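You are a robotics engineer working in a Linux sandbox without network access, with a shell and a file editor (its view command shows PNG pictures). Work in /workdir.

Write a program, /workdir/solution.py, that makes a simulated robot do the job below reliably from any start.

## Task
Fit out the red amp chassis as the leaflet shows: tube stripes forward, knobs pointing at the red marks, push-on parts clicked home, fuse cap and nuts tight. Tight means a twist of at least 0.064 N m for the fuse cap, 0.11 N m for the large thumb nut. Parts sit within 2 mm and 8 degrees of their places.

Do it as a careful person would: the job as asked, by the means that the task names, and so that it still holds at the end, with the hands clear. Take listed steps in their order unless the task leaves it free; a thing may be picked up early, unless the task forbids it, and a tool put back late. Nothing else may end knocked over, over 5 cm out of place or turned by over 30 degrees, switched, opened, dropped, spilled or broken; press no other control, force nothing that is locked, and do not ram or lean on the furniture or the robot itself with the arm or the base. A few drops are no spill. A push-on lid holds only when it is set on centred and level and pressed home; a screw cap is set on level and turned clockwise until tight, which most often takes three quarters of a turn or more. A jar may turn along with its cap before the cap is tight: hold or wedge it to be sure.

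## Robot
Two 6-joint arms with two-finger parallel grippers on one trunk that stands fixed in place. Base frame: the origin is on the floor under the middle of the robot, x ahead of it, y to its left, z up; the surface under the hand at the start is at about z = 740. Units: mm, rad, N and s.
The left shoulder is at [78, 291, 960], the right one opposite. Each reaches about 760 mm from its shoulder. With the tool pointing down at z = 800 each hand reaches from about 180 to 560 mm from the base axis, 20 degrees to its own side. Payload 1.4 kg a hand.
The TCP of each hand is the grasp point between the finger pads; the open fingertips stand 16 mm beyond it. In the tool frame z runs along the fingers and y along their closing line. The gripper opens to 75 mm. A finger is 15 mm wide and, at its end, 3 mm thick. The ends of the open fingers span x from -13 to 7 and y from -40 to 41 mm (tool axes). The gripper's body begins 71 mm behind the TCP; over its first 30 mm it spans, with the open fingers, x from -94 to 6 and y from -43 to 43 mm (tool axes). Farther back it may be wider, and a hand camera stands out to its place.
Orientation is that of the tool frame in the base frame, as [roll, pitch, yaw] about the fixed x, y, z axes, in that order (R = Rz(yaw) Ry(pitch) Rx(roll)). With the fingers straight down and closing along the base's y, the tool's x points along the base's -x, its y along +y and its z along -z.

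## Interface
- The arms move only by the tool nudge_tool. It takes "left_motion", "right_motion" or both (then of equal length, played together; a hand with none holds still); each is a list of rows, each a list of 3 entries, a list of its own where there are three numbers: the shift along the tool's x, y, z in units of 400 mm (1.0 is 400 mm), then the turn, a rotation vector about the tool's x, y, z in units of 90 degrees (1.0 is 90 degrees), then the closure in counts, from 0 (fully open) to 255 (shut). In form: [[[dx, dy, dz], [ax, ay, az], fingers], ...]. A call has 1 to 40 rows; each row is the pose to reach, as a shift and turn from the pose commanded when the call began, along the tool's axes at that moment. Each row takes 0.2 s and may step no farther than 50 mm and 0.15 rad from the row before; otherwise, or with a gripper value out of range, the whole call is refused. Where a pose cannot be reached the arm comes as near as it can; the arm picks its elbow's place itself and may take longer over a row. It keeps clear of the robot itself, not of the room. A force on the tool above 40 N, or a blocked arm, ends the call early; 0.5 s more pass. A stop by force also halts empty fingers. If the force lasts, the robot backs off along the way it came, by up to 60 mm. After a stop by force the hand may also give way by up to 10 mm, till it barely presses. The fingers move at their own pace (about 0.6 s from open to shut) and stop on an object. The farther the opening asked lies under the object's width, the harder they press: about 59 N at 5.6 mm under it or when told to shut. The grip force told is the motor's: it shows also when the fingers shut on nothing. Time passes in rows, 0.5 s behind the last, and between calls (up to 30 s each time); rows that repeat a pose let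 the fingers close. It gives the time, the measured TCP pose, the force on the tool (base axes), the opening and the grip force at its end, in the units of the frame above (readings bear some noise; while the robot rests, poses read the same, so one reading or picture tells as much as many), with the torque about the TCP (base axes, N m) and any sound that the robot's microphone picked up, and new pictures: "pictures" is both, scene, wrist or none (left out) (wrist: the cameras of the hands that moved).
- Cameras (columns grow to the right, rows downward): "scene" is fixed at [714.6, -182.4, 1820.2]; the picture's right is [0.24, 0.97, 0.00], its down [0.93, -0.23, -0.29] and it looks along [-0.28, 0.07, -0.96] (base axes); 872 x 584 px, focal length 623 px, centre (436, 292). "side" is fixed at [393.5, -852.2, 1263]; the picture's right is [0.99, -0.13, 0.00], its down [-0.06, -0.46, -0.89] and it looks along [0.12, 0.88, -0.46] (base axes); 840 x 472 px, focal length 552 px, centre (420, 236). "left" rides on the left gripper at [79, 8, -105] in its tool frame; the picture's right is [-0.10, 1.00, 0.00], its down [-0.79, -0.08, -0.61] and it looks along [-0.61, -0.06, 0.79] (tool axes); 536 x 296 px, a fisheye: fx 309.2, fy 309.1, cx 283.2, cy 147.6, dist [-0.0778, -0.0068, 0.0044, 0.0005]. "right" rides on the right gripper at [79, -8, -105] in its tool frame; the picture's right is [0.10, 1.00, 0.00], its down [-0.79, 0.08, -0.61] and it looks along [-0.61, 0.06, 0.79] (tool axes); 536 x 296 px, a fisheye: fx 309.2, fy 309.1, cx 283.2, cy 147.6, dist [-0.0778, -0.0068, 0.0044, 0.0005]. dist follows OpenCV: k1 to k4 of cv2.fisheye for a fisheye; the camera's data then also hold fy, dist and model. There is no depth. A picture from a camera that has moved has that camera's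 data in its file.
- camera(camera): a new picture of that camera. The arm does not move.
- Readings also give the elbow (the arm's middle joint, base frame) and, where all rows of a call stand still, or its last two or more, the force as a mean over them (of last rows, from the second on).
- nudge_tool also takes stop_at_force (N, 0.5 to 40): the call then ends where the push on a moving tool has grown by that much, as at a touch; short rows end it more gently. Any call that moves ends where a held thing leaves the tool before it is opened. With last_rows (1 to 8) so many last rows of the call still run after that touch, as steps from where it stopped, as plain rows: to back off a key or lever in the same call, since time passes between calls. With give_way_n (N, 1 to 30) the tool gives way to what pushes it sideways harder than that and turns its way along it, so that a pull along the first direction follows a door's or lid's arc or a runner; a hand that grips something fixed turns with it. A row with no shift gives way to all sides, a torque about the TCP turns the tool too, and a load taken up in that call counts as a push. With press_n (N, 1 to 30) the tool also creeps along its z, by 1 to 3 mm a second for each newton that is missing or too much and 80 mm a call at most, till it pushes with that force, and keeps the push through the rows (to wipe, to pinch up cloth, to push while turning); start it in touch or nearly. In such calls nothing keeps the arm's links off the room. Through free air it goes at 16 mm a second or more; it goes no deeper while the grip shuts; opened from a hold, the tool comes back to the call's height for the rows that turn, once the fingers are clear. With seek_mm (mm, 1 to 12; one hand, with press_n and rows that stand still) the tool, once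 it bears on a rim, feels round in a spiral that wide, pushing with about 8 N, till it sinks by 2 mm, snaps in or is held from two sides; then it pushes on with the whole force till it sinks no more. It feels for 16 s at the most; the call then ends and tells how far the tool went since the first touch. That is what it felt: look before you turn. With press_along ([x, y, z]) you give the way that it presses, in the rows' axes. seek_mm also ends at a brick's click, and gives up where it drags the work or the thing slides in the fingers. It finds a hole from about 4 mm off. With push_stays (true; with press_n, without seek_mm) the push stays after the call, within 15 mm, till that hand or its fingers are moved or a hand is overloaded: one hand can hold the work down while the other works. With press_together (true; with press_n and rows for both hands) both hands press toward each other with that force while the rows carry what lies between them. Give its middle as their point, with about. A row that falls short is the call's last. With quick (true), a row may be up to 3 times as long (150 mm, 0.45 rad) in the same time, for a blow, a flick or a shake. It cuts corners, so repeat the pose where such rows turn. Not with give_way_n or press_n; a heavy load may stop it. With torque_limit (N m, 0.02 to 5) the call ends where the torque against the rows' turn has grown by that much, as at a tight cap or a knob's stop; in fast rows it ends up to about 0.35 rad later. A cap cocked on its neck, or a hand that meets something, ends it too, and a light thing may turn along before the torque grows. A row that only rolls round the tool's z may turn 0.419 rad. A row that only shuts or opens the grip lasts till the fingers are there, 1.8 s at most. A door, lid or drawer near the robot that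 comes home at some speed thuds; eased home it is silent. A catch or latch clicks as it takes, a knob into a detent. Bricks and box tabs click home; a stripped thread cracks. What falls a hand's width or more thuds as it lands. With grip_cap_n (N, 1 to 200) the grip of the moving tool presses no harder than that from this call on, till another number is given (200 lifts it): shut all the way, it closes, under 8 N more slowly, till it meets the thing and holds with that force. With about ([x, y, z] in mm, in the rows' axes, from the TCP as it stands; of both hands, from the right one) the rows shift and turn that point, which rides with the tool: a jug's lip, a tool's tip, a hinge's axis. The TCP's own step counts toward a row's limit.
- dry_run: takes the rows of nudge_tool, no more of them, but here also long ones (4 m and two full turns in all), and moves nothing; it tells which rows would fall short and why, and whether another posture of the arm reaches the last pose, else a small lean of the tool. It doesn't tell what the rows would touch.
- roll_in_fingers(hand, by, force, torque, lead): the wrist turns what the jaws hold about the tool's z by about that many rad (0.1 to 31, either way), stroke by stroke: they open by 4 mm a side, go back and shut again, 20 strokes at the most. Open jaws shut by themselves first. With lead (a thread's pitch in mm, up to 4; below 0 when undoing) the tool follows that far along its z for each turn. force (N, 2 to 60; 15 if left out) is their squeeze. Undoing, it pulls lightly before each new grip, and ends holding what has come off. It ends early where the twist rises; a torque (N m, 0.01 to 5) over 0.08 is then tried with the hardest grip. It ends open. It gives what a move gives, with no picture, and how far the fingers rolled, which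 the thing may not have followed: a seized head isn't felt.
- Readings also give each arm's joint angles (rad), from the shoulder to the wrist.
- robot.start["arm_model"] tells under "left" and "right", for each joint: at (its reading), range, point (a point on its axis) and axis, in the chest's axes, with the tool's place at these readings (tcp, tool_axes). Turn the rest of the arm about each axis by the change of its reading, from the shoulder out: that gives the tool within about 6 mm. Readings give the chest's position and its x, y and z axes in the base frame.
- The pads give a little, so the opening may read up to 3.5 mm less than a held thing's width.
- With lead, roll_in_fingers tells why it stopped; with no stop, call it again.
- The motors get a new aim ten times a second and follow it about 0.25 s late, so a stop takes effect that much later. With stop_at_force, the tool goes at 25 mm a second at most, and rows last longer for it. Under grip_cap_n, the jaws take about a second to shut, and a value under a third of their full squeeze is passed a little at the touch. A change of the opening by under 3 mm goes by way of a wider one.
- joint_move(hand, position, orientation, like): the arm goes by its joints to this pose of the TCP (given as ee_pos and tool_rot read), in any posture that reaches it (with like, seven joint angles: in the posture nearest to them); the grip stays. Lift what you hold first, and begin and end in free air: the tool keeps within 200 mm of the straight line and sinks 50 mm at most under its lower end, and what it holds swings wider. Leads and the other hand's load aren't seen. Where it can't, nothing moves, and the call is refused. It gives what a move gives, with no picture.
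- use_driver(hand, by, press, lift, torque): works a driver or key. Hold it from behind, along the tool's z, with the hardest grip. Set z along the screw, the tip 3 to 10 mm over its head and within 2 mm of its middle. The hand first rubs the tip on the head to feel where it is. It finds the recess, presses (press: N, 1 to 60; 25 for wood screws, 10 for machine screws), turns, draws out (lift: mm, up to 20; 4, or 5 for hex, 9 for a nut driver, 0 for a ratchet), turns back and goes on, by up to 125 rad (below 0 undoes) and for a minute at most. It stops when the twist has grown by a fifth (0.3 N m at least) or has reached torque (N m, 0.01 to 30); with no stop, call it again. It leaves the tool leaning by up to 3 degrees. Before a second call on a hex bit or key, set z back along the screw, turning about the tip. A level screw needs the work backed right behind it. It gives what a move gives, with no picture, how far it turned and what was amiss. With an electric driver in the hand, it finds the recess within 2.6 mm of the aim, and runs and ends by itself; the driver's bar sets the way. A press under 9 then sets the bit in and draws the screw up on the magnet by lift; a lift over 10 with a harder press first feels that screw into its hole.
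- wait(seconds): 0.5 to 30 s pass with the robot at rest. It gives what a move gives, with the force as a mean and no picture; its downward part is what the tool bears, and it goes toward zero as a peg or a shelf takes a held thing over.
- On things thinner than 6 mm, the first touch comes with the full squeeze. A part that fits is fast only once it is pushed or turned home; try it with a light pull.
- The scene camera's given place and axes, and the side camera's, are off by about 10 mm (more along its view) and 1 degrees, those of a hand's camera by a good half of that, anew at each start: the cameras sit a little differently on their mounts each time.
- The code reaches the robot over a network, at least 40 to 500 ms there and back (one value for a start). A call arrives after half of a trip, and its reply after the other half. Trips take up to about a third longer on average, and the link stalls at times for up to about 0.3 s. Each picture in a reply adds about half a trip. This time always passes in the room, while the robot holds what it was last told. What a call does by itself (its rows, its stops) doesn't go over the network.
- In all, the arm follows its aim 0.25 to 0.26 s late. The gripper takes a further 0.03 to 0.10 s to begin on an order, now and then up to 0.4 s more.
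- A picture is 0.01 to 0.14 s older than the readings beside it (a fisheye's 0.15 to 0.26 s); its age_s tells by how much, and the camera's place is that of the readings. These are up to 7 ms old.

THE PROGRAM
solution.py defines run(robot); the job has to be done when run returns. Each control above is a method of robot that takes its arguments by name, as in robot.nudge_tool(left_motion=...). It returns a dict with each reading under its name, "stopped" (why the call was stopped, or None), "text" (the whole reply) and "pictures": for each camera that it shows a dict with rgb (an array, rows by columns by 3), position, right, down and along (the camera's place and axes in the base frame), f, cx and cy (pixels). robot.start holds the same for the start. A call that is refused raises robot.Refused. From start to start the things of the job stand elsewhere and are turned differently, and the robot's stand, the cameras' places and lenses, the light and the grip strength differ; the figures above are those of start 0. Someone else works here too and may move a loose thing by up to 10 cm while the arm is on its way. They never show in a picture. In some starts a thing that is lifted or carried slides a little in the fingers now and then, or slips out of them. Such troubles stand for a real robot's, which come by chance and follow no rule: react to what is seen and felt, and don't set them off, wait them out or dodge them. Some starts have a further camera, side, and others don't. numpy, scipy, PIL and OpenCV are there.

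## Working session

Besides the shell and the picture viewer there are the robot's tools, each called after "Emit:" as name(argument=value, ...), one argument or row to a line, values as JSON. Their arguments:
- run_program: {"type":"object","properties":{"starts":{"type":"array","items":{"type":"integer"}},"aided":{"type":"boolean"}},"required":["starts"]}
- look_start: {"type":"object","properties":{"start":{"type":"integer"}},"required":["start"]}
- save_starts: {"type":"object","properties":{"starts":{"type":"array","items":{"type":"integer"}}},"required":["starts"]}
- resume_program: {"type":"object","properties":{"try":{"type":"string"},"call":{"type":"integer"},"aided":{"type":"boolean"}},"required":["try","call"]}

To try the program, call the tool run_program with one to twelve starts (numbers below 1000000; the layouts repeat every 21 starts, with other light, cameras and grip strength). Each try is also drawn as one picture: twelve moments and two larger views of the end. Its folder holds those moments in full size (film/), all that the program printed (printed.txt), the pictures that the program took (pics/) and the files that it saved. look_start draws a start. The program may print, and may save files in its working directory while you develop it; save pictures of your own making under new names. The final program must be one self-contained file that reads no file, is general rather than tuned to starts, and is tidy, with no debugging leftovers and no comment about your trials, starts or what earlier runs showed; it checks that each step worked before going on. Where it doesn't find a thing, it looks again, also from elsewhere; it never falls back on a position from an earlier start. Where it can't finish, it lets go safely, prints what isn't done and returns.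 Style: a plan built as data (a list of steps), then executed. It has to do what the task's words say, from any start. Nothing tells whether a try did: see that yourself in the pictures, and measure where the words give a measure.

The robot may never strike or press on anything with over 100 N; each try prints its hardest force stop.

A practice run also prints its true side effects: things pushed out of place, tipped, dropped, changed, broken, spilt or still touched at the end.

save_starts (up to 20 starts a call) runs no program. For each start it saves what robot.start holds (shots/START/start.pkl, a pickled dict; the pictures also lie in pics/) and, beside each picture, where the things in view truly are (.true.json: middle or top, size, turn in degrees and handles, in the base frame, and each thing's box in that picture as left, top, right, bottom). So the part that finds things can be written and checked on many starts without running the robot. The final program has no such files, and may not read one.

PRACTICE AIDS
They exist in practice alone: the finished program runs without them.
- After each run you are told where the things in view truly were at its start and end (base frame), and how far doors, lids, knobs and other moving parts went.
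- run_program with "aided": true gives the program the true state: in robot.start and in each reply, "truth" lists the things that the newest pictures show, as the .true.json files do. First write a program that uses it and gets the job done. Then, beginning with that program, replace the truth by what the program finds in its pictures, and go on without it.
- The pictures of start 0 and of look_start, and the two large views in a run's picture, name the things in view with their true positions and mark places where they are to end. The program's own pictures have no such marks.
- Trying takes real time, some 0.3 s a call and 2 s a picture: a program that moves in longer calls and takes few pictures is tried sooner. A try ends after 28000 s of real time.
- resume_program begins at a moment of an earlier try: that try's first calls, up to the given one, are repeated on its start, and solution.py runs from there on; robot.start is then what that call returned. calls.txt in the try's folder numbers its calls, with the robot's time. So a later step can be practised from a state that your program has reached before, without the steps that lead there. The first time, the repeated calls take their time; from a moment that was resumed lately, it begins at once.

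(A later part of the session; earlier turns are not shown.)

```bash
cd /workdir && cat src/p7_finding.py
```

```text
# ---------------------------------------------------------------- finding the parts

COARSE, FINE = 0, 1
WOOD_OVER_BOARD = np.float32([.54, .39, .11])
TINT_BINS = np.array([(-1.8, .15, 22), (-1.5, .05, 52), (-.5, .07, 38)])
BENCH = (-256, 256), (-544, 544)
TILE, CELL = 32, 4
SCALE = 1.1


def solid_corners(solid):
    x, y, z, half_x, half_y, radius, half_z = solid
    rim = radius * spokes(10)[:, :2] if radius else grid(np.linspace(-half_x, half_x, 4), np.linspace(-half_y, half_y, 4))
    return np.vstack([np.c_[rim, np.full(len(rim), way * half_z)] for way in (-1, 1)]) + (x, y, z)


def footprint(picture, bodies, margin=1, above=-np.inf):
    """The pixels that some bodies cover, or those of their solids that reach above a height."""
    mask = np.zeros(picture.rgb.shape[:2], np.uint8)
    for body in bodies:
        seen = inverse(picture.pose) @ body.pose
        for solid in body.shape.solids:
            if body.pose[Z, 3] + solid[2] + solid[6] < above:
                continue
            corners = carry(seen, solid_corners(solid))
            corners = corners[corners[:, Z] > 10]
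            if len(corners) > 2:
                cv2.fillConvexPoly(mask, cv2.convexHull(np.round(picture.project(corners)).astype(np.int32)), 1)
    return cv2.dilate(mask, np.ones((2 * margin + 1,) * 2, np.uint8)) > 0


class Scan:
    """For every pixel of a picture, how much it speaks for an edge in each of 8 directions and for each material."""

    def __init__(self, picture, world, known=(), focus=None):
        """Known parts and the fixtures do not count; with a focus, only where they stand before that place."""
        if focus is not None:
            picture = picture.shrunk(min(1, SCALE * length(focus - picture.pose[:3, 3]) / picture.focal))
        self.picture = picture
        height, width = picture.rgb.shape[:2]
        rough = grid(np.arange(-1, height / 4 + 1), np.arange(-1, width / 4 + 1))[:, ::-1] * 4 + 1.5

        def enlarged(values):
            values = values.reshape(-1, int(np.ceil(width / 4)) + 2, values.shape[-1]).astype(np.float32)
            return cv2.resize(values, None, fx=4, fy=4)[4:height + 4, 4:width + 4]

        floor = enlarged(picture.hits(rough, BOARD))
        board = on_board(floor)
        wood = ~board & (np.abs(floor[..., X]) < 250) & (np.abs(floor[..., Y]) < 600)
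        unknown = (picture.covered == 0) & ~footprint(picture, [world.chassis, *world.others, *known], 2)
        backdrop, unknown = footprint(picture, [world.board]), unknown & ~footprint(picture, [world.board], above=800)
        tints = self.tints(board & unknown & ~backdrop, wood & unknown & ~backdrop)
        materials = self.material_layers(tints, board & unknown & ~backdrop, board)
        if focus is not None:
            eye = picture.pose[:3, 3]
            points = eye + picture.rays(rough) * (length(focus - eye) - 10)
            unknown = (picture.covered == 0) & (enlarged(Solids([world.chassis, *world.others, *known]).block(points, eye)[:, None]) < .1)
            unknown &= ~footprint(picture, [part for part in known if length(part.middle - focus) < 60], 2)
        wooden = (tints[..., 1] > .22) & (tints[..., 2] > .3)
        unknown &= ~(footprint(picture, [world.board], 2) & (cv2.dilate(np.uint8(wooden), np.ones((3, 3))) > 0))
        layers = self.edge_layers(unknown) + materials
        disc = cv2.getStructuringElement(cv2.MORPH_ELLIPSE, (5, 5) if picture.fisheye else (3, 3))
        self.maps = np.zeros((2, len(layers), height, width), np.int8)
        for k, layer in enumerate(layers):
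            for level, spreaded in ((COARSE, cv2.dilate(layer, disc) if k < 8 else layer), (FINE, layer)):
                chance = .12 + cv2.blur(spreaded, (21, 21)) if k < 8 else 0
                self.maps[level, k] = np.clip(spreaded - chance, -1, 1) * 100
        seam = cv2.morphologyEx(board.astype(np.uint8), cv2.MORPH_GRADIENT, disc) > 0
        self.maps[:, :, seam] = np.minimum(self.maps[:, :, seam], 10)
        self.maps *= unknown

    def edge_layers(self, unknown):
        across, down = (cv2.Sobel(self.picture.sharp, -1, *order) / 8 for order in ((1, 0), (0, 1)))
        xx, yy, xy = (across * across).sum(-1), (down * down).sum(-1), (across * down).sum(-1)
        strength = np.sqrt(xx + yy)
        noise = np.percentile(strength[unknown], 30) if unknown.any() else 1
        ridge = (strength / (cv2.dilate(strength, np.ones((3, 3))) + .008 + noise)) ** 2
        doubled = np.arctan2(-2 * xy, yy - xx)
        return [(ridge * np.maximum(np.cos(doubled - np.float32(k * np.pi / 4)), 0) ** 2).astype(np.float32) for k in range(8)]

    def tints(self, board, wood):
        floor = np.vstack([self.picture.sharp[board], self.picture.sharp[wood] - WOOD_OVER_BOARD, tone([COLOURS["board"]])])
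        red, green, blue = np.moveaxis(self.picture.sharp - np.median(floor, 0), -1, 0)
        return np.stack([(red + green + blue) / 3, red - green, green - blue], -1)

    def material_layers(self, tints, board, over_board):
        first, step, count = TINT_BINS.T
        shape = tuple(count.astype(int))
        bins = np.ravel_multi_index(np.moveaxis(((tints - first) / step).astype(int), -1, 0), shape, mode="clip")
        usual = [gaussian_filter(np.bincount(bins[region], minlength=np.prod(shape)).reshape(shape) / (region.sum() + 1), .8)
                 for region in (board, ~over_board & (self.picture.covered == 0))]
        usual = np.reshape(usual, (2, -1)) + 1e-5
        centres, layers = (grid(*map(np.arange, shape)) + .5) * step + first, []
        for mean, deviation in MATERIALS.values():
            likely = np.exp(-(((centres - mean) / deviation) ** 2).sum(-1) / 2) * np.prod(step / deviation) / 15.75
            layers.append((np.minimum(np.log(.35 + .65 * likely / usual), 2) / 2).astype(np.float32)[1 - over_board, bins])
        light = self.picture.sharp.mean(-1)
        return layers + [np.minimum(2.6 * cv2.morphologyEx(light, cv2.MORPH_TOPHAT, np.ones((5, 5))) - .3, 1)]

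    def explain(self, body):
        """Let the pixels of a body count no longer."""
        self.maps[:, :, footprint(self.picture, [body])] = 0

    def score(self, kind, poses, offsets, level):
        """The evidence for a kind of part at each pose, moved by each offset."""
        picture, count = self.picture, 56 + 90 * (kind is GUARD)
        middles = carry(poses, [kind.middle])
        local = carry(inverse(picture.pose), middles[:, 0])
        centres = picture.project(local)
        scores = np.zeros((len(poses), offsets.shape[-2]), np.float32)
        near = np.flatnonzero((np.abs(centres - picture.size / 2) < picture.size / 2 + 15).all(-1) & (local[:, Z] > 40)
                              & ((length(local) < 520) | (not picture.fisheye)))
        if not len(near):
            return scores
        seen = (inverse(picture.pose) @ poses[near]).astype(np.float32)
        points, directions, sizes, materials = kind.features(inverse(seen)[:, :3, 3])
        scale = np.minimum(picture.focal / length(local[near]), 1.6)[:, None]
        weights = np.cumsum(sizes * np.where(materials == EDGE, scale / 4, scale ** 2 / 50) + 1e-6, 1)
        rows = np.arange(len(near))[:, None]
        chosen = np.searchsorted((weights / weights[:, -1:] + rows).ravel(), (np.arange(count) + .5) / count + rows) - rows * len(materials)
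        points, directions, materials = carry(seen, points[rows, chosen]), directions[rows, chosen], materials[chosen]
        pixels = picture.project(points)
        ahead = picture.project(points + directions @ np.swapaxes(seen[:, :3, :3], 1, 2)) - pixels
        layers = np.where(materials == EDGE, np.round(np.arctan2(ahead[..., 1], ahead[..., 0]) * 8 / np.pi).astype(int) % 8,
                          8 + materials)
        _, height, width = self.maps[level].shape
        index = (layers * height * width + np.round(pixels).astype(int) @ (1, width)).astype(np.int32)
        index[((pixels < 0) | (pixels > picture.size - 1)).any(-1)] = 2 ** 30
        moves = picture.pixels(middles[near] + np.broadcast_to(offsets, scores.shape + (3,))[near]) - centres[near, None]
        moves = (np.round(moves).astype(int) @ (1, width)).astype(np.int32)
        self.maps[level, -1, -1, -1] = 0
        values = self.maps[level].take(index[:, :, None] + moves[:, None], mode="clip")
        scores[near] = values.sum(1, dtype=np.int16) * weights[:, -1:] / (100 * count)
        return scores


def total_score(scans, kind, poses, offsets=np.zeros((1, 3)), level=FINE):
    offsets = np.broadcast_to(offsets, (len(poses),) + offsets.shape[-2:])
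    return np.vstack([sum(scan.score(kind, poses[k:k + 400], offsets[k:k + 400], level) for scan in scans)
                      for k in range(0, len(poses), 400)])


def attitudes(kind):
    """The ways in which a part may stand or lie, with its middle at the origin."""
    poses = []
    for tilt in kind.tilts:
        if tilt % 180 == 0:
            headings, spins = [0], np.arange(0, 360, (5 if kind is GUARD else 20) if kind.block else 360)
        else:
            headings, spins = np.arange(0, 360, 15 if kind.height > 50 else 30), kind.rolls.get(tilt, [0])
        poses += [turn(Z, angle * DEG) @ turn(Y, tilt * DEG) @ turn(Z, spin * DEG) for angle in headings for spin in spins]
    return np.array(poses) @ shift(*-kind.middle)


def bench_tiles(centre=None, radius=None):
    """The middles of the squares of the bench, or of those round a place."""
    tiles = grid(*(np.arange(low, high, TILE) + TILE / 2 for low, high in BENCH), [0])
    return tiles if centre is None else tiles[length(tiles[:, :2] - centre[:2]) < radius + TILE / 2]


def promise(scans, tiles):
    """For each material, how strongly the pictures agree on it somewhere over each square."""
    cells = tiles[:, None] + grid(*[np.arange(-14, 15, 4)] * 2, [8, 18, 30])
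    cells[..., Z] += floor_under(cells)
    total = np.zeros((len(MATERIALS),) + cells.shape[:2], np.float32)
    for scan in scans:
        picture = scan.picture
        local = carry(inverse(picture.pose), cells)
        pixels = picture.project(local)
        seen = picture.shows(pixels) & (local[..., Z] > 40) & ((length(local) < 520) | (not picture.fisheye))
        columns, rows = np.round(pixels[seen]).astype(int).T
        for k, layer in enumerate(scan.maps[FINE, 8:-1]):
            total[k, seen] += cv2.blur(layer.astype(np.float32), (5, 5) if picture.fisheye else (3, 3))[rows, columns]
    return total.max(-1)


def polish(scans, kind, poses, rng):
    """Better poses near the given ones, and their scores. Only long parts and toppled knobs may lean."""
    rows, tilts = np.arange(len(poses)), poses[:, Z, Z]
    level_ones = (np.abs(tilts) > .99) | (kind.height < 50 and kind is not KNOB)
    for level, swing, step in ((COARSE, 8, 2.5), (COARSE, 6, 1.5), (FINE, 4, 1.2), (FINE, 2.5, .8), (FINE, 1.5, .7)):
        turns = rng.normal(size=(len(poses), 12, 6)) * swing * DEG * (1, 1, 1, 0, 0, 0) * np.clip(60 / kind.extent, .3, 2)
        turns[:, 0] = turns[level_ones, :, :2] = 0
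        middles = shift(*carry(poses, [kind.middle])[:, 0].T)[:, None]
        trials = put_down(kind, about(middles, twist(turns)) @ poses[:, None])
        offsets = grid(*[np.arange(-2, 3) * step] * 2, [0])
        scores = total_score(scans, kind, trials.reshape(-1, 4, 4), offsets, level).reshape(len(poses), 12, -1)
        scores = (scores - NEVER * (np.abs(trials[..., Z, Z] - tilts[:, None]) > .3)[..., None]).reshape(len(poses), -1)
        trial, offset = np.divmod(scores.argmax(1), len(offsets))
        poses = shift(*offsets[offset].T) @ trials[rows, trial]
    return poses, scores.max(1)


def candidates(scans, kind, tiles, seeds, rng, count):
    """The likeliest poses of a kind of part on some squares of the bench, and their scores."""
    tiles = tiles + np.outer(floor_under(tiles), (0, 0, 1))
    ways = attitudes(kind)
    ways = shift(z=kind.holders[2] * (kind is GUARD) - carry(ways, kind.hull)[..., Z].min(1)) @ ways
    poses = (shift(*tiles.T)[:, None] @ ways).reshape(-1, 4, 4)
    offsets = np.zeros((len(tiles), 1, 3)) + grid(*[np.arange(-TILE / 2, TILE / 2, CELL) + CELL / 2] * 2, [0])
    offsets[..., Z] = floor_under(tiles[:, None] + offsets) - tiles[:, None, Z]
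    offsets = np.repeat(offsets, len(ways), 0)
    scores = total_score(scans, kind, poses, offsets, COARSE)
    poses = shift(*offsets[np.arange(len(poses)), scores.argmax(1)].T) @ poses
    scores, middles, chosen = scores.max(1) * np.where(upright(poses), 1, kind.toppled), carry(poses, [kind.middle])[:, 0], []
    for _ in range(count):
        best = scores.argmax()
        chosen.append(best)
        apart = length(middles - middles[best])
        alike = (poses[:, :3, Z] @ poses[best, :3, Z] > .7) & ((poses[:, :3, X] @ poses[best, :3, X] > .5) | (not kind.block))
        scores[(apart < kind.height / 4 + 10) & alike] = -NEVER
        scores[apart < 25] *= .85
    seeds = [*seeds, put_down(kind, shift(*middles[chosen[0]]))]
    return polish(scans, kind, np.array([*poses[chosen], *seeds]), rng)


def find_parts(scans, wanted, tiles, guesses=()):
    """Explain the pictures by the wanted kinds of part, the clearest first; places where parts were guessed go first."""
    wanted, found, rng = list(wanted), [], np.random.default_rng(0)

    def merit(kind, poses, scores):
        places = np.array([guess.middle for guess in guesses if guess.shape is kind] + [(0, 0, 0)])
        apart = length(carry(poses, [kind.middle]) - places).min(1)
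        return scores * np.where(upright(poses), 1, kind.toppled) * (1 + .4 * np.exp(-(apart / 9) ** 2))

    for _ in range(4):
        pool, promises = {}, promise(scans, tiles)
        for kind in dict.fromkeys(wanted):
            order = np.argsort(-promises[kind.materials].max(0))[:int(6 + kind.extent // 15) * (1 + wanted.count(kind))]
            seeds = [guess.pose for guess in guesses if guess.shape is kind]
            seeds += [put_down(kind, shift(*place)) for place in kind.holders[0] if length(tiles[:, :2] - place).min() < TILE]
            pool[kind] = candidates(scans, kind, tiles[order], seeds, rng, 4 + 3 * wanted.count(kind))
        fresh = {kind: scores.copy() for kind, (_, scores) in pool.items()}
        before = len(found)
        while pool:
            merits = {kind: merit(kind, *pool[kind]) for kind in pool}
            kind = max(merits, key=lambda kind: merits[kind].max())
            best = merits[kind].argmax()
            pose, score = pool[kind][0][best], pool[kind][1][best]
            if score < .6 * kind.least or score < .5 * fresh[kind][best]:
                del pool[kind]
                continue
            found.append(Part(kind, pose, None, score))
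            wanted.remove(kind)
            for scan in scans:
                scan.explain(found[-1])
            pool = {kind: (poses, total_score(scans, kind, poses)[:, 0]) for kind, (poses, _) in pool.items() if kind in wanted}
        if not wanted or len(found) == before:
            break
    return found


def resting_spread(part, sway, slide, sink):
    """The covariance of a resting part's pose that may be off by sway degrees, by slide mm sideways and by sink mm in height."""
    lean = .2 if abs(part.pose[Z, Z]) > .999 else .7 * sway
    return recast(spread((lean, lean, sway), (slide, slide, sink)), inverse(part.pose) @ shift(*part.middle))


def best_near(scans, kind, pose, cov):
    """The pose that the scans speak for most, given an expected one and its covariance, and its score."""
    rng, root = np.random.default_rng(0), np.linalg.cholesky(cov)
    draws = np.vstack([np.zeros(6), rng.normal(size=(700, 6))])
    for level, scatter in (COARSE, .5), (COARSE, .3), (FINE, .15), (FINE, 0):
        poses = pose @ twist(draws @ root.T)
        scores = total_score(scans, kind, poses, level=level)[:, 0]
        order = np.argsort((draws ** 2).sum(1) * kind.least / 20 - scores)[:8]
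        draws = np.vstack([draws[order], np.repeat(draws[order], 30, 0) + scatter * rng.normal(size=(240, 6))])
    return poses[order[0]], scores[order[0]]


def refine(part, pictures, world, cov):
    """Fit a part's pose to its edges, and read its marks."""
    part.cov, evidence = cov, 0
    for picture in map(copy.copy, pictures):
        picture.assume(picture.pose, picture.cov + spread(.05, .2))
        adjust(picture, [part], (4, 3, 2, 2), world.hidden)
    for picture in map(copy.copy, pictures if len(part.odds) > 1 else []):
        picture.assume(picture.pose, spread(.05, .7))
        adjust(picture, [Body(part.shape, part.pose, spread(1e-3, 1e-2))], (3, 2, 2))
        evidence = evidence + mark_evidence(part, picture, world)
    part.weigh(evidence)


def mark_places(part, eyes):
    """For each variant, points on a tube's stripe or round a shield's hole and beside them, and how well each eye would see them."""
    kind, poses = part.shape, part.pose @ part.shape.variants
    if kind.hole:
        points, normal = np.array([(kind.hole + out) * spokes(12) + (0, 0, kind.height) for out in (-1.8, 1.8, 5)]), poses[:, :3, Z]
    else:
        low, high, radius = kind.stripe
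        points = np.array([[(-radius * np.cos(angle), radius * np.sin(angle), z) for z in np.linspace(low + 2, high - 2, 12)]
                           for angle in np.array([0, -2.9, 2.9]) / radius])
        normal = -poses[:, :3, X]
    points = carry(poses[:, None], points)
    views = unit(eyes[..., None, :] - points[:, 0].mean(1))
    clarity = np.clip(((views * normal).sum(-1) - (.25 if kind.hole else .45)) / .3, 0, 1)
    return points, clarity * np.clip(views[..., Z] / .4, .3 if kind is PREAMP else 1, 1)


def mark_evidence(part, picture, world):
    """For each variant of a part's pose, the log odds that the picture gives it."""
    eye = picture.pose[:3, 3]
    points, clarity = mark_places(part, eye)
    pixels = picture.pixels(points)
    seen = picture.shows(pixels).all(1) & (clarity > 0)[:, None]
    seen[seen] = ~world.hidden(points[:, 0][seen], eye, part)
    mark, beside, other = np.moveaxis(sample(picture.sharp, pixels).mean(-1), 1, 0)
    contrast = np.abs(mark - beside) - np.abs(other - beside) if part.shape.hole else mark - np.maximum(beside, other)
    contrast = np.sort(np.where(seen, contrast, np.inf), 1)[np.arange(len(seen)), seen.sum(1) // (2 if part.shape.hole else 4)]
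    contrast = np.nan_to_num(contrast, posinf=0) / (.7 if part.shape in (POWER, RECTIFIER) else .2)
    lowest = -1.5 if part.shape.hole else -3
    return clarity * (seen.mean(1) > .4) * np.clip(lowest + (6 - lowest) * contrast, lowest, 6 + np.maximum(contrast, 0))
```

```bash
cd /workdir && cat src/p8_looking.py
```

```text
# ---------------------------------------------------------------- looking

# Views for the left arm, mirrored for the right: the place looked at, its distance, the hand's yaw and pitch.
CHASSIS_VIEWS = [((-50, 90, DECK), 320, 0, 10), ((-50, 60, DECK), 290, -70, 15), ((-50, 60, DECK), 270, -30, 30),
                 ((-40, 200, DECK), 300, 40, 10)]
VIEWS = grid((140, 170, 205, 245, 285, 330), np.arange(-150, 151, 15), np.arange(-30, 51, 10), (.12, .28))
PARK = np.array([1.3, -.1, 1.8, 1.3, 0, 0])
DRIFT = spread((0, 0, .02), (.06, .06, 0))
OVER_ALL_PARTS = BOARD + RECTIFIER.height + 15


def sight(cameras, points):
    """How well each hand camera's pose shows each point, beside the open fingers."""
    x, y, z = np.moveaxis(np.float32(carry(inverse(cameras), points)), -1, 0)
    across, down = np.abs(x) / np.maximum(z, 1), y / np.maximum(z, 1)
    behind_fingers = (across < .6) & (down > np.where(across > .15, -.14, .2))
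    return ((across < 1) & (np.abs(down) < .44) & ~behind_fingers) * np.minimum(270 ** 2 / (x * x + y * y + z * z), 1)


class Lookout:
    """Moves the cameras and keeps the world up to date."""

    def __init__(self, robot, kinds):
        self.robot, self.world, self.kinds = robot, World(), kinds
        self.arms = [Arm(robot, hand, self.world) for hand in SIDE]
        self.planner = Planner(self.world, self.arms)
        self.rng = np.random.default_rng(0)
        self.busy = None

    def go(self, arm, target, opening=None):
        """Take an arm to a pose or to joint angles by a clear way, after parking the other one. The fingers narrow first, or widen last."""
        if self.busy not in (None, arm):
            self.park()
        self.busy, arm.local = arm, np.eye(4)
        q = arm.solve(target) if target.ndim == 2 else target
        if arm.leeway(q) < -.01:
            raise Blocked("out of reach")
        if opening and opening < arm.opening - 1:
            arm.open_to(opening)
        path = self.planner.route(arm, q)
        arm.bias = np.zeros(6)
        arm.follow(path, 30 if arm.part else 40)
        if opening and opening > arm.opening + 1.5:
            arm.open_to(opening)

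    def park(self):
        if self.busy:
            self.go(self.busy, PARK * (self.busy.side, 1, 1, 1, 1, 1))
            self.busy = None

    def overview(self, first=False):
        """A picture of the scene camera, fitted to the board and the chassis."""
        world, picture = self.world, Picture(self.robot.camera(camera="scene")["pictures"]["scene"])
        if first:
            world.chassis.pose = shift(490)
            slide_roughly([picture], world.chassis, 220, 8, 8)
            board = Body(world.board.shape, world.chassis.pose, None)
            slide_roughly([picture], board, 120, 6, 5)
            self.scene_pose = inverse(board.pose) @ picture.told
            world.chassis.pose = inverse(board.pose) @ world.chassis.pose
        picture.assume(self.scene_pose, spread(1.5, 15))
        counts = adjust(picture, [world.chassis, world.board], (8, 6, 4, 3, 2, 2), world.hidden)
        if first and any(good < .3 * count for count, good in counts):
            raise Trouble("the chassis and its board are not clear in the picture")
        self.scene_pose = picture.pose
        return picture

    def begin(self):
        """Park both arms, find the bench and the easel, learn each arm's errors, and find the parts."""
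        world = self.world
        for arm in self.arms:
            arm.synchronise()
            arm.follow(np.linspace(arm.aim, PARK * (arm.side, 1, 1, 1, 1, 1), 30))
        pictures = [self.overview(first=True)]
        yaw = turn(Z, heading(pictures[0].pose @ inverse(pictures[0].told)))
        world.base = world.trunk.pose = shift(*(pictures[0].pose - yaw @ pictures[0].told)[:2, 3]) @ yaw
        for arm in self.arms:
            pictures += self.calibrate(arm)
            if arm is self.arms[0]:
                world.easel.pose = shift(230)
                slide_roughly([pictures[0], pictures[1], pictures[-1]], world.easel, 170, 26, 7)
                world.others = [world.easel]
            self.explore(arm, bench_tiles(), pictures)
        self.sort_out(pictures, bench_tiles())

    def calibrate(self, arm):
        """Pictures of the chassis from several sides, from which the arm learns its errors."""
        pictures = []
        for count, (place, distance, yaw, pitch) in enumerate(2 * CHASSIS_VIEWS):
            if count >= len(CHASSIS_VIEWS) and len(arm.sightings) >= 3:
                break
            poses = self.viewpoints(arm, np.multiply(place, (1, arm.side, 1)))
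            misfit = np.abs((VIEWS - (distance, yaw * arm.side + 20 * (count > 3), pitch, .12)) / (40, 25, 15, .1)).sum(1)
            self.go_to_best(arm, poses, np.where(self.usable(arm, poses, 25 if len(arm.sightings) > 2 else 60), -misfit, -NEVER))
            if arm.mount_found or arm.find_mount():
                pictures.append(self.look(arm))
        if len(arm.sightings) < 3:
            raise Lost(f"the {arm.hand} camera does not make out the chassis")
        return pictures

    def viewpoints(self, arm, place):
        """For each of VIEWS, the tool pose from which the camera sees a place, just clear of the fingers."""
        distance, yaw, pitch, lower = VIEWS.T
        spots = carry(arm.mount, distance[:, None] * unit(np.c_[0 * lower, -lower, 1 + 0 * lower]))
        return pointing(np.transpose(place), yaw * DEG, pitch * DEG) @ shift(*-spots.T)

    def usable(self, arm, poses, room=18):
        """Which poses are within reach and have room for the open hand."""
        usable = arm.leeway(arm.solve(arm.local @ poses)) > .04
        usable[usable] = self.world.solids().clearance(poses[usable], hand_balls(OPEN, OPEN), room + 1) > room
        return usable

    def go_to_best(self, arm, poses, merit):
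        """Go to the best of some poses to which there is a way, and open the hand."""
        merit = merit - np.abs(arm.solve(poses) - arm.aim).max(1) / 4
        for best in np.argsort(-merit)[:6]:
            try:
                if merit[best] > -NEVER / 2:
                    return self.go(arm, poses[best], OPEN)
            except Blocked:
                continue
        raise Blocked("no place to look from")

    def explore(self, arm, tiles, pictures, most=9):
        """Add pictures till they show the open squares of the bench on this arm's side from several sides."""
        cells = tiles + np.outer(floor_under(tiles) + 10, (0, 0, 1))
        solids = self.world.solids([self.world.floor, *(part for part in self.world.parts if not part.fitted)])
        cells = cells[(solids.distance(cells) > 0) & (cells[:, Y] * arm.side > -TILE)]
        if not len(cells):
            return
        poses = self.viewpoints(arm, self.rng.choice(cells, len(VIEWS)))
        fingers = carry(poses, hand_balls(OPEN, OPEN)[::6, :3])
        poses = self.rng.permutation(poses[self.usable(arm, poses, 25) & (fingers[..., Z].min(1) > OVER_ALL_PARTS)])[:300]

        def shown(cameras):
            quality = sight(cameras, cells)
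            for row, camera in zip(quality, cameras):
                row[row > 0] *= ~solids.block(cells[row > 0], camera[:3, 3])
            return quality, unit(np.float32(cameras[:, None, :3, 3] - cells))

        offers, directions = shown(poses @ arm.mount)
        fresh = [picture for picture in pictures if picture.fisheye]
        for count in range(most):
            for picture in fresh:
                [quality], [direction] = shown(picture.pose[None])
                offers *= 1 - quality * (.6 + .35 * np.exp(10 * ((directions * direction).sum(-1) - 1)))
            gains = offers.sum(1)
            if count and gains.max(initial=0) < min(4, .12 * len(cells)) or not len(gains):
                return
            self.go_to_best(arm, poses, gains * 4 / gains.max())
            fresh = [self.look(arm)]
            pictures += fresh

    def missing(self):
        kinds = [*self.kinds, DISH]
        for part in self.world.parts:
            kinds.remove(part.shape)
        return kinds

    def sort_out(self, pictures, tiles):
        """Find anew the loose parts on some squares of the bench, and any that are missing."""
        world = self.world
        former = [part for part in world.parts if not part.fitted and length(tiles[:, :2] - part.middle[:2]).min() < TILE * .7]
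        world.parts = [part for part in world.parts if part not in former]
        found = find_parts([Scan(picture, world, world.parts) for picture in pictures], self.missing(), tiles, former)
        self.take_in(found, former)

    def take_in(self, found, former):
        for part in found:
            for other in former:
                if other.shape is part.shape:
                    part.succeed(other)
        self.world.parts += found

    def search(self, centre=None):
        """Look over the bench again, all of it or round a place."""
        tiles, pictures = bench_tiles(centre, 125), []
        if self.busy:
            self.rise(self.busy, OVER_ALL_PARTS - self.busy.pose()[Z, 3])
        for arm in sorted(self.arms, key=lambda arm: arm is not self.busy):
            self.explore(arm, tiles, pictures)
        self.park()
        self.sort_out([*pictures, self.overview()], tiles)

    def rise(self, arm, height):
        """Take the hand straight up, as far as it can."""
        path = arm.line(arm.pose(), shift(z=max(height, 0)) @ arm.pose())
        reached = np.cumprod(arm.leeway(path) > min(0, arm.leeway(path[0])) - .005).sum()
        if height > 0 and reached > 1:
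            arm.follow(path[:reached], 12)

    def look(self, arm):
        """A picture from the hand's camera, whose pose is fitted to the board and the chassis."""
        world, picture = self.world, arm.picture()
        chassis, learning = world.chassis, len(arm.sightings) < 3
        if arm.part:
            arm.part.pose = picture.pose @ inverse(arm.mount) @ arm.held
        known = chassis.pose, chassis.cov + DRIFT

        def register(search):
            chassis.pose, chassis.cov = known
            picture.assume(picture.guess, picture.guess_cov)
            if search == "chassis":
                chassis.cov = spread((1e-3, 1e-3, 2), (5, 5, 1e-2))
                slide_roughly([picture], chassis, 110, 20, 3)
            elif search:
                aim_roughly(picture, [chassis, world.board], *search)
            counts = adjust(picture, [chassis, world.board], (8, 6, 4, 3, 2, 2)[not search:], world.hidden)
            count, good = np.sum(counts, 0)
            return good - .35 * count, counts, (picture.pose, picture.cov, chassis.pose, chassis.cov)

        tries = [register((9, 6) if learning else None)]
        (count, good), (others, more) = tries[0][1]
        if good + more < .5 * (count + others) and not learning:
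            tries.append(register((1.5, 1.5)))
            if count > 80 and max(counts[0][1] for _, counts, _ in tries) < .35 * count:
                tries.append(register("chassis"))
                tries = tries[:2 + (tries[2][1][0][1] > max(.55 * tries[2][1][0][0], 60))]
        merit, _, result = max(tries, key=lambda entry: entry[0])
        if merit > (30 if learning else 2):
            picture.pose, picture.cov, chassis.pose, chassis.cov = result
            arm.learn(picture)
        else:
            picture.assume(picture.guess, picture.guess_cov)
            chassis.pose, chassis.cov = known
        arm.anchor(picture)
        return picture

    def look_closely(self, arm, part, earlier):
        """A near picture of a part, from another side than the earlier ones and, if possible, facing its marks."""
        poses = self.viewpoints(arm, part.middle)
        eyes = (poses @ arm.mount)[:, :3, 3]
        views = unit(eyes - part.middle)
        merit = -VIEWS[:, 0] / 70 - np.maximum(part.shape.extent / 2 / VIEWS[:, 0] + VIEWS[:, 3] - .46, 0) * 15
        merit += self.rng.normal(size=len(merit)) / 10 - ((np.arcsin(views[:, Z]) / DEG - 47) / 22) ** 2
        if earlier:
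            cosines = views @ unit(np.array([picture.pose[:3, 3] for picture in earlier]) - part.middle).T
            merit += 3 * np.minimum(np.arccos(np.minimum(cosines.max(1), 1)), 1.05)
        if len(part.odds) > 1 and part.within(7) < .9:
            merit += 4 * mark_places(part, eyes)[1] @ part.chances
        best = np.flatnonzero(self.usable(arm, poses))
        best = best[np.argsort(-merit[best])][:150]
        solids, hull = self.world.solids([part]), carry(part.pose, part.shape.hull[::len(part.shape.hull) // 30 + 1])
        hull[:, Z] = np.maximum(hull[:, Z], floor_under(hull) + 2)
        self.go_to_best(arm, poses[best], merit[best] - [6 * solids.block(hull, eye).mean() for eye in eyes[best]])
        return self.look(arm)

    def inspect(self, part, pictures=(), strictness=1):
        """Measure a loose part from near by. Gives it as it was found, or nothing if it is not there."""
        world, kind, pictures, centre = self.world, part.shape, list(pictures), part.middle
        arm = min(self.arms, key=lambda arm: length(arm.root()[:3, 3] - centre) - 60 * (arm is self.busy))
        near = [other for other in world.parts if length(other.middle - centre) < 45 and not other.fitted and other.shape is not DISH]
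        for count in (2, 3):
            while len(pictures) < count:
                pictures.append(self.look_closely(arm, part, pictures))
            rest = [other for other in world.parts if other not in near]
            found = find_parts([Scan(picture, world, rest, centre) for picture in pictures], [other.shape for other in near],
                               bench_tiles(centre, 32), near)
            same = min((other for other in found if other.shape is kind), key=lambda other: length(other.middle - centre), default=None)
            if same and same.score > 1.6 * kind.least and length(same.middle - centre) < 15:
                break
        world.parts = rest
        self.take_in([other for other in found if other.score > other.shape.least * strictness], near)
        if same not in world.parts:
            return None
        refine(same, pictures, world, resting_spread(same, 3, 2, .8))
        for _ in range(2):
            if not same.known:
                pictures.append(self.look_closely(arm, same, pictures))
                refine(same, pictures[-1:], world, same.cov)
        return same

    def find(self, kind, favourite=None, pictures=()):
        """A loose part of this kind, freshly measured: the favourite, or else the one that is easiest to take."""
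        place = favourite and favourite.middle
        for attempt in range(6):
            parts = [part for part in self.world.parts if part.shape is kind and not part.fitted]
            if parts and (attempt or favourite in (None, *parts)):
                part = favourite if favourite in parts else min(parts, key=self.planner.effort)
                place, part = part.middle, self.inspect(part, pictures if part is favourite else (), .9 ** attempt)
                if part:
                    return part
            self.search(None if attempt in (2, 4) else place)
        raise Lost(f"cannot find a {kind.name}")
```

```bash
cd /workdir && cat src/p3_shapes.py
```

```text
# ---------------------------------------------------------------- shapes

TABLE, BOARD, DECK = 740., 749., 806.
TUBE_ROW, PANEL_ROW = -10.2, -68.3
NOVAL_TOP, OCTAL_TOP = 817.7, 820.9
NOVALS, OCTALS, SHAFTS, POSTS = (138., 90.), (8., -46., -103.), (110., 50., -10.), (50., -152.)
LAMP, FUSE_HOLDER = -75., -135.
BIG_RINGS, SMALL_RINGS = [(50, -235), (50, -310), (-25, -310)], [(30, 300), (30, 235)]
FUSE_STAND, JEWEL_RING, NUT_PINS = (-25, -235), (-100, -300), [(-160, -200), (-160, -260)]


def box(x0, x1, y0, y1, z0, z1):
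    """A solid: its middle, its half sizes along x and y, a radius added to those, its half height."""
    return [(x0 + x1) / 2, (y0 + y1) / 2, (z0 + z1) / 2, abs(x1 - x0) / 2, abs(y1 - y0) / 2, 0, (z1 - z0) / 2]


def post(x, y, radius, z0, z1):
    return [x, y, (z0 + z1) / 2, 0, 0, radius, (z1 - z0) / 2]


@dataclass(eq=False)
class Fixture:
    """A shape whose edges are the same from every side."""
    samples: np.ndarray
    solids: list

    def outline(self, eye):
        return self.samples


def chassis_shape():
    parts = [straight((x, -160, DECK), (x, 160, DECK), (way, 0, 0), "cream", "red") for x, way in ((-94.3, 1), (-41.6, -1))]
    parts += [straight((-90, side * 165.2, DECK), (-46, side * 165.2, DECK), (0, -side, 0), "cream", "red", 4) for side in (1, -1)]
    parts += [circle((TUBE_ROW, y, OCTAL_TOP), 16.8, "white", "shade") for y in OCTALS[:2]]
    parts += [circle((TUBE_ROW, y, NOVAL_TOP), 11.85, "white", "shade") for y in NOVALS]
    for y in OCTALS:
        parts.append(np.delete(circle((TUBE_ROW, y, OCTAL_TOP), 3.6, "black", "white", 8), 4, 0))
        parts += [edges((TUBE_ROW, y, OCTAL_TOP) + 8.73 * spokes(8, np.pi / 8), np.eye(3)[k], np.eye(3)[1 - k], "ink", "white", 1.2)
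                  for k in (0, 1)]
    for y in OCTALS + NOVALS:
        parts.append(straight((-29.4, y, DECK), (-35.4, y, DECK), (0, 1, 0), "white", "red", 2, 1.6))
        parts.append(edges((-37.7 if y in OCTALS else -34.8, y, DECK), (0, 1, 0), (1, 0, 0), "white", "red"))
    for y in SHAFTS:
        out = turn(Z, np.r_[-5:0, 1:6] * 26.8 * DEG)[:, :3, X]
        parts.append(edges((PANEL_ROW, y, DECK) + 20 * out, out, np.cross([0, 0, 1], out), "ink", "cream", .4))
        parts += [straight((-42.9, y + side * 3.6, DECK), (-47.3, y + side * 1.1, DECK), (0, -side, 0), "mark", "cream", 2.5)
                  for side in (1, -1)]
    solids = [box(-95, 95, -170, 170, BOARD, DECK), box(36, 90, -147, -53, DECK, 872), box(40, 86, -38, 32, DECK, 858),
              post(66, 100, 18, DECK, 855), post(PANEL_ROW, LAMP, 8.5, DECK, 814.5),
              post(PANEL_ROW, FUSE_HOLDER, 9, DECK, 817), post(PANEL_ROW, FUSE_HOLDER, 6, DECK, 824)]
    solids += [post(TUBE_ROW, y, 17, DECK, OCTAL_TOP) for y in OCTALS] + [post(TUBE_ROW, y, 12, DECK, NOVAL_TOP) for y in NOVALS]
    solids += [post(PANEL_ROW, y, 3, DECK, 820) for y in SHAFTS]
    solids += [post(TUBE_ROW, y, radius, DECK, top) for y in POSTS for radius, top in ((5, 920), (2.5, 933))]
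    return Fixture(np.vstack(parts), solids)


def board_shape():
    parts = [straight((x, -355, BOARD), (x, 355, BOARD), (way, 0, 0), "board", "wood", 15) for x, way in ((-210, 1), (110, -1))]
    parts += [straight((-205, side * 360, BOARD), (105, side * 360, BOARD), (0, -side, 0), "board", "wood", 12) for side in (1, -1)]
    solids = [box(15, 290, -700, -470, TABLE, 850), box(15, 290, 490, 720, TABLE, 850),
              post(*FUSE_STAND, 8.5, BOARD, 761), post(*JEWEL_RING, 9, BOARD, 758)]
    solids += [post(*place, 2.5, BOARD, 754) for place in NUT_PINS]
    solids += [box(-197, -137, side * 51, side * 60, BOARD, 761) for side in (1, -1)]
    for places, outer, inner, top in ((BIG_RINGS, 18.9, 10, 765.9), (SMALL_RINGS, 13.8, 6.7, 759.6)):
        for place in places:
            parts += [circle((*place, top), inner, "hole", "ring", 12), circle((*place, top), outer, "ring", "bark", 12)]
            solids.append(post(*place, outer, BOARD, top))
    return Fixture(np.vstack(parts), solids)


def easel_shape():
    """The leaflet on its stand, with the origin under the middle of its lower edge."""
    lean = shift(z=TABLE + 2) @ turn(Y, 29.5 * DEG)
    parts = []
    for corners, inside, outside, step in (([(208, 298), (208, 0), (-208, 0), (-208, 298)], "paper", "wood", 30),
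                                           ([(-184, 36), (-184, 83), (-62, 83), (-62, 36)], "red", "paper", 12),
                                           ([(62, 70), (88, 38), (-22, 17), (-42, 58)], "red", "paper", 12),
                                           ([(184, 236), (192, 218), (112, 197), (102, 222)], "red", "paper", 12)):
        corners = carry(lean, [(0, y, up) for y, up in corners])
        parts += [straight(start, end, np.cross(unit(end - start), lean[:3, X]), inside, outside, step)
                  for start, end in zip(corners, corners[1:])]
    solids = [box(up * np.tan(29.5 * DEG) - 4, 190, -214, 214, TABLE + up, TABLE + up + 22) for up in range(0, 260, 22)]
    return Fixture(np.vstack(parts), solids)


# Mean and deviation of brightness against the floor, of redness and of yellowness, all as logarithms.
MATERIALS = dict(black=((-1.15, .08, .1), (.33, .07, .1)), glass=((-.15, .06, .145), (.22, .04, .055)),
                 silver=((0, .13, .18), (.28, .06, .1)), brown=((-.6, .47, .45), (.25, .1, .12)),
                 green=((-.28, -.65, .65), (.25, .3, .18)), brass=((-.1, .25, .82), (.5, .08, .22)),
                 white=((.25, .08, .13), (.3, .05, .08)), moss=((-.5, -.24, .29), (.25, .08, .08)))
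TELLING = dict(green=3.5, line=4)
EDGE = -1


def patches(points, normal, area, material):
    """Features that are pieces of a surface: place, normal, area, material."""
    points = np.atleast_2d(points)
    return np.column_stack([points, np.broadcast_to(normal, points.shape), np.full(len(points), area * TELLING.get(material, 1)),
                            np.full(len(points), [*MATERIALS, "line"].index(material))])


def creases(corners, step):
    """Features along a line through corners: place, tangent, length, EDGE."""
    pieces = []
    for start, end in zip(corners, corners[1:]):
        samples = straight(start, end, 0, step=step)
        pieces += [(*row[:6], length(np.subtract(end, start)) / len(samples), EDGE) for row in samples]
    return np.array(pieces)


@dataclass(eq=False)
class Kind:
    """A kind of part: a turned profile and perhaps a straight-sided block."""
    name: str
    profile: list             # from the bottom: z, radius, material from there on
    rims: list                # z and radius of the circles that show as edges
    grips: list               # between which heights it may be held, its width there, at which spins (None: any)
    tilts: tuple              # the tilts at which it comes to rest; the second is the one to lay it down at
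    depths: tuple             # how far beyond the TCP it may be held
    asides: tuple = (0,)      # how far from its axis it may be held
    block: tuple = None       # corners (anticlockwise), bottom, top, material
    lines: tuple = ()         # marks on the block's top: start, end, width, colour
    holes: tuple = ()         # in the block's top: y, radius
    stripe: tuple = None      # between which heights it runs, and at which radius
    rolls: dict = field(default_factory=dict)    # at which spins it rests at a tilt, if that matters
    holders: tuple = ([(9e3, 0)], 0, 0)    # their places, within which distance they hold it, how high over the board
    toppled: float = .95      # how much evidence for any pose but the upright one counts
    squeeze: float = 45
    least: float = 8          # the score under which a find is not believed
    hole: float = 0           # the radius of the hole that tells its closed end from its open one

    def __post_init__(self):
        self.levels, self.radii = np.array([entry[:2] for entry in self.profile], float).T
        self.height, self.radius = self.levels[-1], self.radii.max()
        self.middle = np.array([0, 0, self.height / 2])
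        self.keyed = bool(self.stripe or self.block)
        self.variants = turn(Z, np.arange(0, 360, 3 if self.stripe else 360) * DEG)
        if self.hole:
            self.variants = about(shift(*self.middle), turn(Y, (0, np.pi)))
        self.bore = np.interp(np.arange(-1, self.height + 1, .5) + .25, self.levels, self.radii, 0, 0).astype(np.float32)
        step = max(self.height / 24, 2)
        self.solids, wall, fixed = [], [], []
        for (z0, r0, material), (z1, r1, _) in zip(self.profile, self.profile[1:]):
            span = np.hypot(z1 - z0, r1 - r0)
            if z1 > z0 and r0 + r1:
                self.solids.append(post(0, 0, max(r0, r1), z0, z1))
                count = int(span / step) + 1
                wall += [(z0 + t * (z1 - z0), r0 + t * (r1 - r0), (z1 - z0) / span, (r0 - r1) / span, span / count)
                         for t in (np.arange(count) + .5) / count if material != "pins"]
            if material in MATERIALS:
                count = int(span / step / 2) + 1
                for k, t in enumerate((np.arange(count) + .5) / count):
                    z, r = z0 + t * (z1 - z0), r0 + t * (r1 - r0)
                    out = spokes(int(np.pi * r / step) + 1, k)
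                    fixed.append(patches(r * out + (0, 0, z), (out * (z1 - z0) + (0, 0, r0 - r1)) / span,
                                         2 * np.pi * r * span / count / len(out), material))
        for z, r in self.rims:
            rim = circle((0, 0, z), r, count=max(int(2 * np.pi * r / step), 10))
            fixed.append(np.c_[rim[:, :6], np.tile((2 * np.pi * r / len(rim), EDGE), (len(rim), 1))])
        self.wall = np.array(wall, np.float32).reshape(-1, 5)
        self.shoulders = np.zeros((0, 14), np.float32)
        for (z0, r0, _), (z, r, _), (z1, r1, _) in zip(self.profile, self.profile[1:], self.profile[2:]):
            if z0 < z < z1 and r0 > r > r1:
                rim = circle((0, 0, z), r, count=max(int(2 * np.pi * r / step), 10))
                normals = [-rim[:, INWARD] * rise + (0, 0, fall) for rise, fall in ((z - z0, r0 - r), (z1 - z, r - r1))]
                rim = np.column_stack([rim[:, :6], np.tile((2 * np.pi * r / len(rim), EDGE), (len(rim), 1)), *normals])
                self.shoulders = np.vstack([self.shoulders, rim]).astype(np.float32)
        rings = {*zip(self.levels, self.radii), *map(tuple, self.wall[::2, :2])}
        self.hull = np.vstack([r * spokes(12 if r else 1) + (0, 0, z) for z, r in rings])
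        self.marks = np.zeros((0, 13))
        self.fixed = np.vstack(fixed + (self.add_block() if self.block else [])).astype(np.float32)
        self.extent = np.ptp(self.hull, axis=0).max()
        self.materials = np.intersect1d(self.fixed[:, 7], range(len(MATERIALS))).astype(int)

    def add_block(self):
        corners, bottom, top, material = self.block
        ring = np.array(corners + corners[:1], float)
        step = max(np.ptp(ring, axis=0).max() / 40, 2.5)
        self.faces = unit(np.diff(ring, axis=0)[:, ::-1] * (1, -1))
        self.faces = np.c_[self.faces, (self.faces * ring[1:]).sum(1)].astype(np.float32)
        self.solids.append(box(ring[:, X].min(), ring[:, X].max(), ring[:, Y].min(), ring[:, Y].max(), bottom, top))
        rings = [np.c_[ring, np.full(len(ring), z)] for z in (bottom, top)]
        self.hull = np.vstack([self.hull, *rings])
        features = [creases(line, step) for line in [*rings, *zip(rings[0][1:], rings[1][1:])]]
        for face, start, end in zip(self.faces, ring, ring[1:]):
            middles = straight((*start, (bottom + top) / 2), (*end, (bottom + top) / 2), 0, step=2 * step)[:, POINT]
            area = length(end - start) * (top - bottom) / len(middles)
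            features += [patches(middles, (*face[:2], 0), area, material)] if material else []
        marks = [circle((0, y, top), radius, "black", "white", 8) for y, radius in self.holes]
        if self.holes:
            face = grid(np.linspace(-20, 20, 5), np.linspace(-110, 110, 23), [top])
            face = face[(np.abs(face[:, X]) > 17) | ((np.abs(face[:, Y]) > 85) & (face[:, X] != 0))]
            features += [patches(face[k::2], (0, 0, 1), 70, shine) for k, shine in enumerate(("white", "silver"))]
        for start, end, width, colour in self.lines:
            start, end = np.array((*start, top)), np.array((*end, top))
            marks.append(straight(start, end, np.cross((0, 0, 1), unit(end - start)), colour,
                                  "black" if colour == "white" else "white", 1.5 * step, width))
            features += [] if self.holes else [patches(straight(start, end, 0, step=2)[:, POINT], (0, 0, 1), 8, "line")]
        self.marks = np.vstack([self.marks, *marks])
        return features

    def contains(self, x, y, z):
        """Which points lie clearly inside."""
        inside = np.hypot(x, y) < self.bore[np.clip(2 * z + 2, 0, len(self.bore) - 1).astype(int)] - .6
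        if self.block:
            within = (z > self.block[1] + .3) & (z < self.block[2] - .3)
            for face in self.faces:
                within &= x * face[0] + y * face[1] < face[2] - .4
            inside |= within
        return inside

    def features(self, eyes):
        """What each eye sees of it: places, directions, sizes across the line of sight, materials."""
        eyes = eyes.astype(np.float32)[:, None]
        z, r, out, up, span = np.tile(self.wall, (2, 1)).T
        grazing = (r - up * (eyes[..., Z] - z) / out) / (length(eyes[..., :2]) + 1e-3)
        sides = np.repeat(np.float32([1, -1]), len(self.wall))
        angle = np.arctan2(eyes[..., Y], eyes[..., X]) + sides * np.arccos(np.clip(grazing, -1, 1))
        cos, sin = np.cos(angle), np.sin(angle)
        contour = np.stack(np.broadcast_arrays(r * cos, r * sin, z, -up * cos, -up * sin, out, span * (np.abs(grazing) < 1),
                                               np.float32(EDGE)), -1)
        shoulders, views = np.tile(self.shoulders[:, :8], (len(eyes), 1, 1)), eyes - self.shoulders[:, POINT]
        shoulders[..., 6] *= (views * self.shoulders[:, 8:11]).sum(-1) * (views * self.shoulders[:, 11:]).sum(-1) < 0
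        features = np.concatenate([contour, shoulders, np.broadcast_to(self.fixed, (len(eyes),) + self.fixed.shape)], 1)
        points, directions, materials = features[..., :3], features[..., 3:6], features[0, :, 7].astype(int)
        views = unit(eyes - points)
        facing = np.einsum("...k,...k", views, directions)
        sizes = features[..., 6] * np.where(materials == EDGE, np.sqrt(np.maximum(1 - facing ** 2, 0)), np.maximum(facing - .15, 0))
        for distance in (2.5, 7, 14, 25):
            sizes *= ~self.contains(*np.moveaxis(points + distance * views, -1, 0))
        return points, directions, sizes, materials

    def outline(self, eye):
        points, directions, sizes, materials = self.features(eye[None])
        chosen = (materials == EDGE) & (sizes[0] > .7)
        points, tangents = points[0, chosen], directions[0, chosen]
        samples = edges(points, tangents, unit(np.cross(tangents, eye - points)))
        return np.vstack([samples, self.marks]) if eye[Z] > self.height + 10 else samples


OCTAL_PINS = [(0, 0, "pins"), (0, 9.5, "pins")]
PREAMP = Kind("preamp tube", [(0, 0, "pins"), (0, 6, "pins"), (7, 6, "glass"), (7, 9.5, "glass"), (9, 10.5, "glass"),
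                              (44, 10.5, None), (49, 8.5, None), (53, 3, "pins"), (56, 0, None)],
              [(7.5, 10), (43, 10.5)], [((12, 44), 21, None)], (0, 90, 72), (2, 9), stripe=(14, 40, 10.6), holders=(SMALL_RINGS, 7, 3.2), least=6)
POWER = Kind("power tube", OCTAL_PINS + [(14.5, 9.5, "black"), (14.5, 16, "black"), (35, 16, None), (35, 14.3, "glass"), (72, 14.3, None),
                                         (79, 12, None), (84, 6, None), (85, 0, None)],
             [(14.5, 16), (35, 15.5), (71, 14.3)], [((37, 72), 28.6, None)], (0, 92, 74, 102), (-4, 5), stripe=(16, 33, 16.2), holders=(BIG_RINGS, 8, 2.4), least=13)
RECTIFIER = Kind("rectifier", OCTAL_PINS + [(14.5, 9.5, "brown"), (14.5, 16, "brown"), (35.5, 16, None), (35.5, 14.3, "glass"), (50, 17.3, "glass"),
                                            (61, 19.3, "glass"), (68, 19.5, "glass"), (77, 17.5, "glass"), (88, 12.8, None),
                                            (97, 12.8, None), (103, 8, None), (105, 0, None)],
                 [(14.5, 16), (35.5, 15.5)], [((56, 74), 38.5, None)], (0, 87, 77, 100), (-8, 3), stripe=(16, 34, 16.2), holders=(BIG_RINGS, 8, 2.4), least=15)
SHIELD = Kind("shield", [(0, 0, None), (0, 13.5, "silver"), (66, 13.5, None), (66, 0, None)],
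              [(0, 13.3), (66, 13.2), (66, 6)], [((24, 66), 27, None)], (0, 90), (-2, 7), least=9, hole=6)
KNOB = Kind("knob", [(0, 0, "black"), (0, 10.5, "black"), (9, 10.5, "black"), (10.5, 7, None), (10.5, 0, None), (20, 0, None)],
            [(0, 10.5)], [((3, 10), 21, (345, 0, 15, 165, 180, 195)), ((11, 20), 30, (75, 90, 105, 255, 270, 285))], (0, 100, 29, 180), (7, 10, 13),
            block=([(-13, -5.5), (2, -5.5), (17, -1.3), (17, 1.3), (2, 5.5), (-13, 5.5)], 11, 20, "black"),
            lines=[((0, 0), (16, 0), 1.8, "white")], rolls={100: (-110, -70, 70, 110, 180), 29: (0,)}, toppled=.85)
FUSE = Kind("fuse", [(0, 0, None), (0, 3.1, None), (6.5, 3.1, "white"), (25.5, 3.1, None), (32, 3.1, None), (32, 0, None)],
            [(0, 3.1), (32, 3.1)], [((20, 32), 6.2, None)], (0, 90), (8, 11, 14), holders=([FUSE_STAND], 0, 0), least=2)
JEWEL = Kind("jewel", [(0, 0, None), (0, 3.5, None), (7, 3.5, None), (7, 8.5, None), (14, 8.5, None), (14, 7, "green"),
                       (17.5, 4.8, "green"), (19, 0, None)],
             [(0, 3.5), (7, 8.5), (14, 8.5), (14, 7)], [((7, 14), 17, None)], (0, 90, 49, 137, 180), (7, 10, 12), toppled=.85, least=5)
CAP = Kind("fuse cap", [(0, 0, "black"), (0, 9.3, "black"), (23, 9.3, None), (23, 0, None)],
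           [(0, 9.3), (23, 9.2)], [((6, 23), 18.6, None)], (0, 90), (4, 9), toppled=.7)
NUT = Kind("thumb nut", [(0, 0, "brass"), (0, 5.5, "brass"), (4, 5.5, "brass"), (4, 10, "brass"), (11, 10, "brass"),
                         (11, 3, None), (11, 0, None)],
           [(4, 10), (11, 9.8), (11, 2.5)], [((4, 11), 20, None)], (0, 90, 35, 180), (10, 11, 12), toppled=.65)
GUARD = Kind("guard", [(0, 0, None), (11, 0, None)], [], [((0, 11), 48, (90, 270))], (0,), (8, 11), (-85, -40, 0, 40, 85),
             block=([(-24, -114), (24, -114), (24, 114), (-24, 114)], 0, 11, None), holes=[(-101, 3), (101, 3)],
             lines=[((-15, y), (15, y), 3.6, "black") for y in range(-77, 78, 11)], holders=([(-167, 0)], 45, 12), squeeze=60, least=18)
BALL = [(35 - 25.5 * np.cos(angle), 25.5 * np.sin(angle), "moss") for angle in np.arange(60, 181, 20) * DEG]
DISH = Kind("dish", [(0, 0, None), (22, 0, None)] + BALL, [], [], (0,), (),
            block=([(-32, -32), (32, -32), (32, 32), (-32, 32)], 0, 23, None))
```

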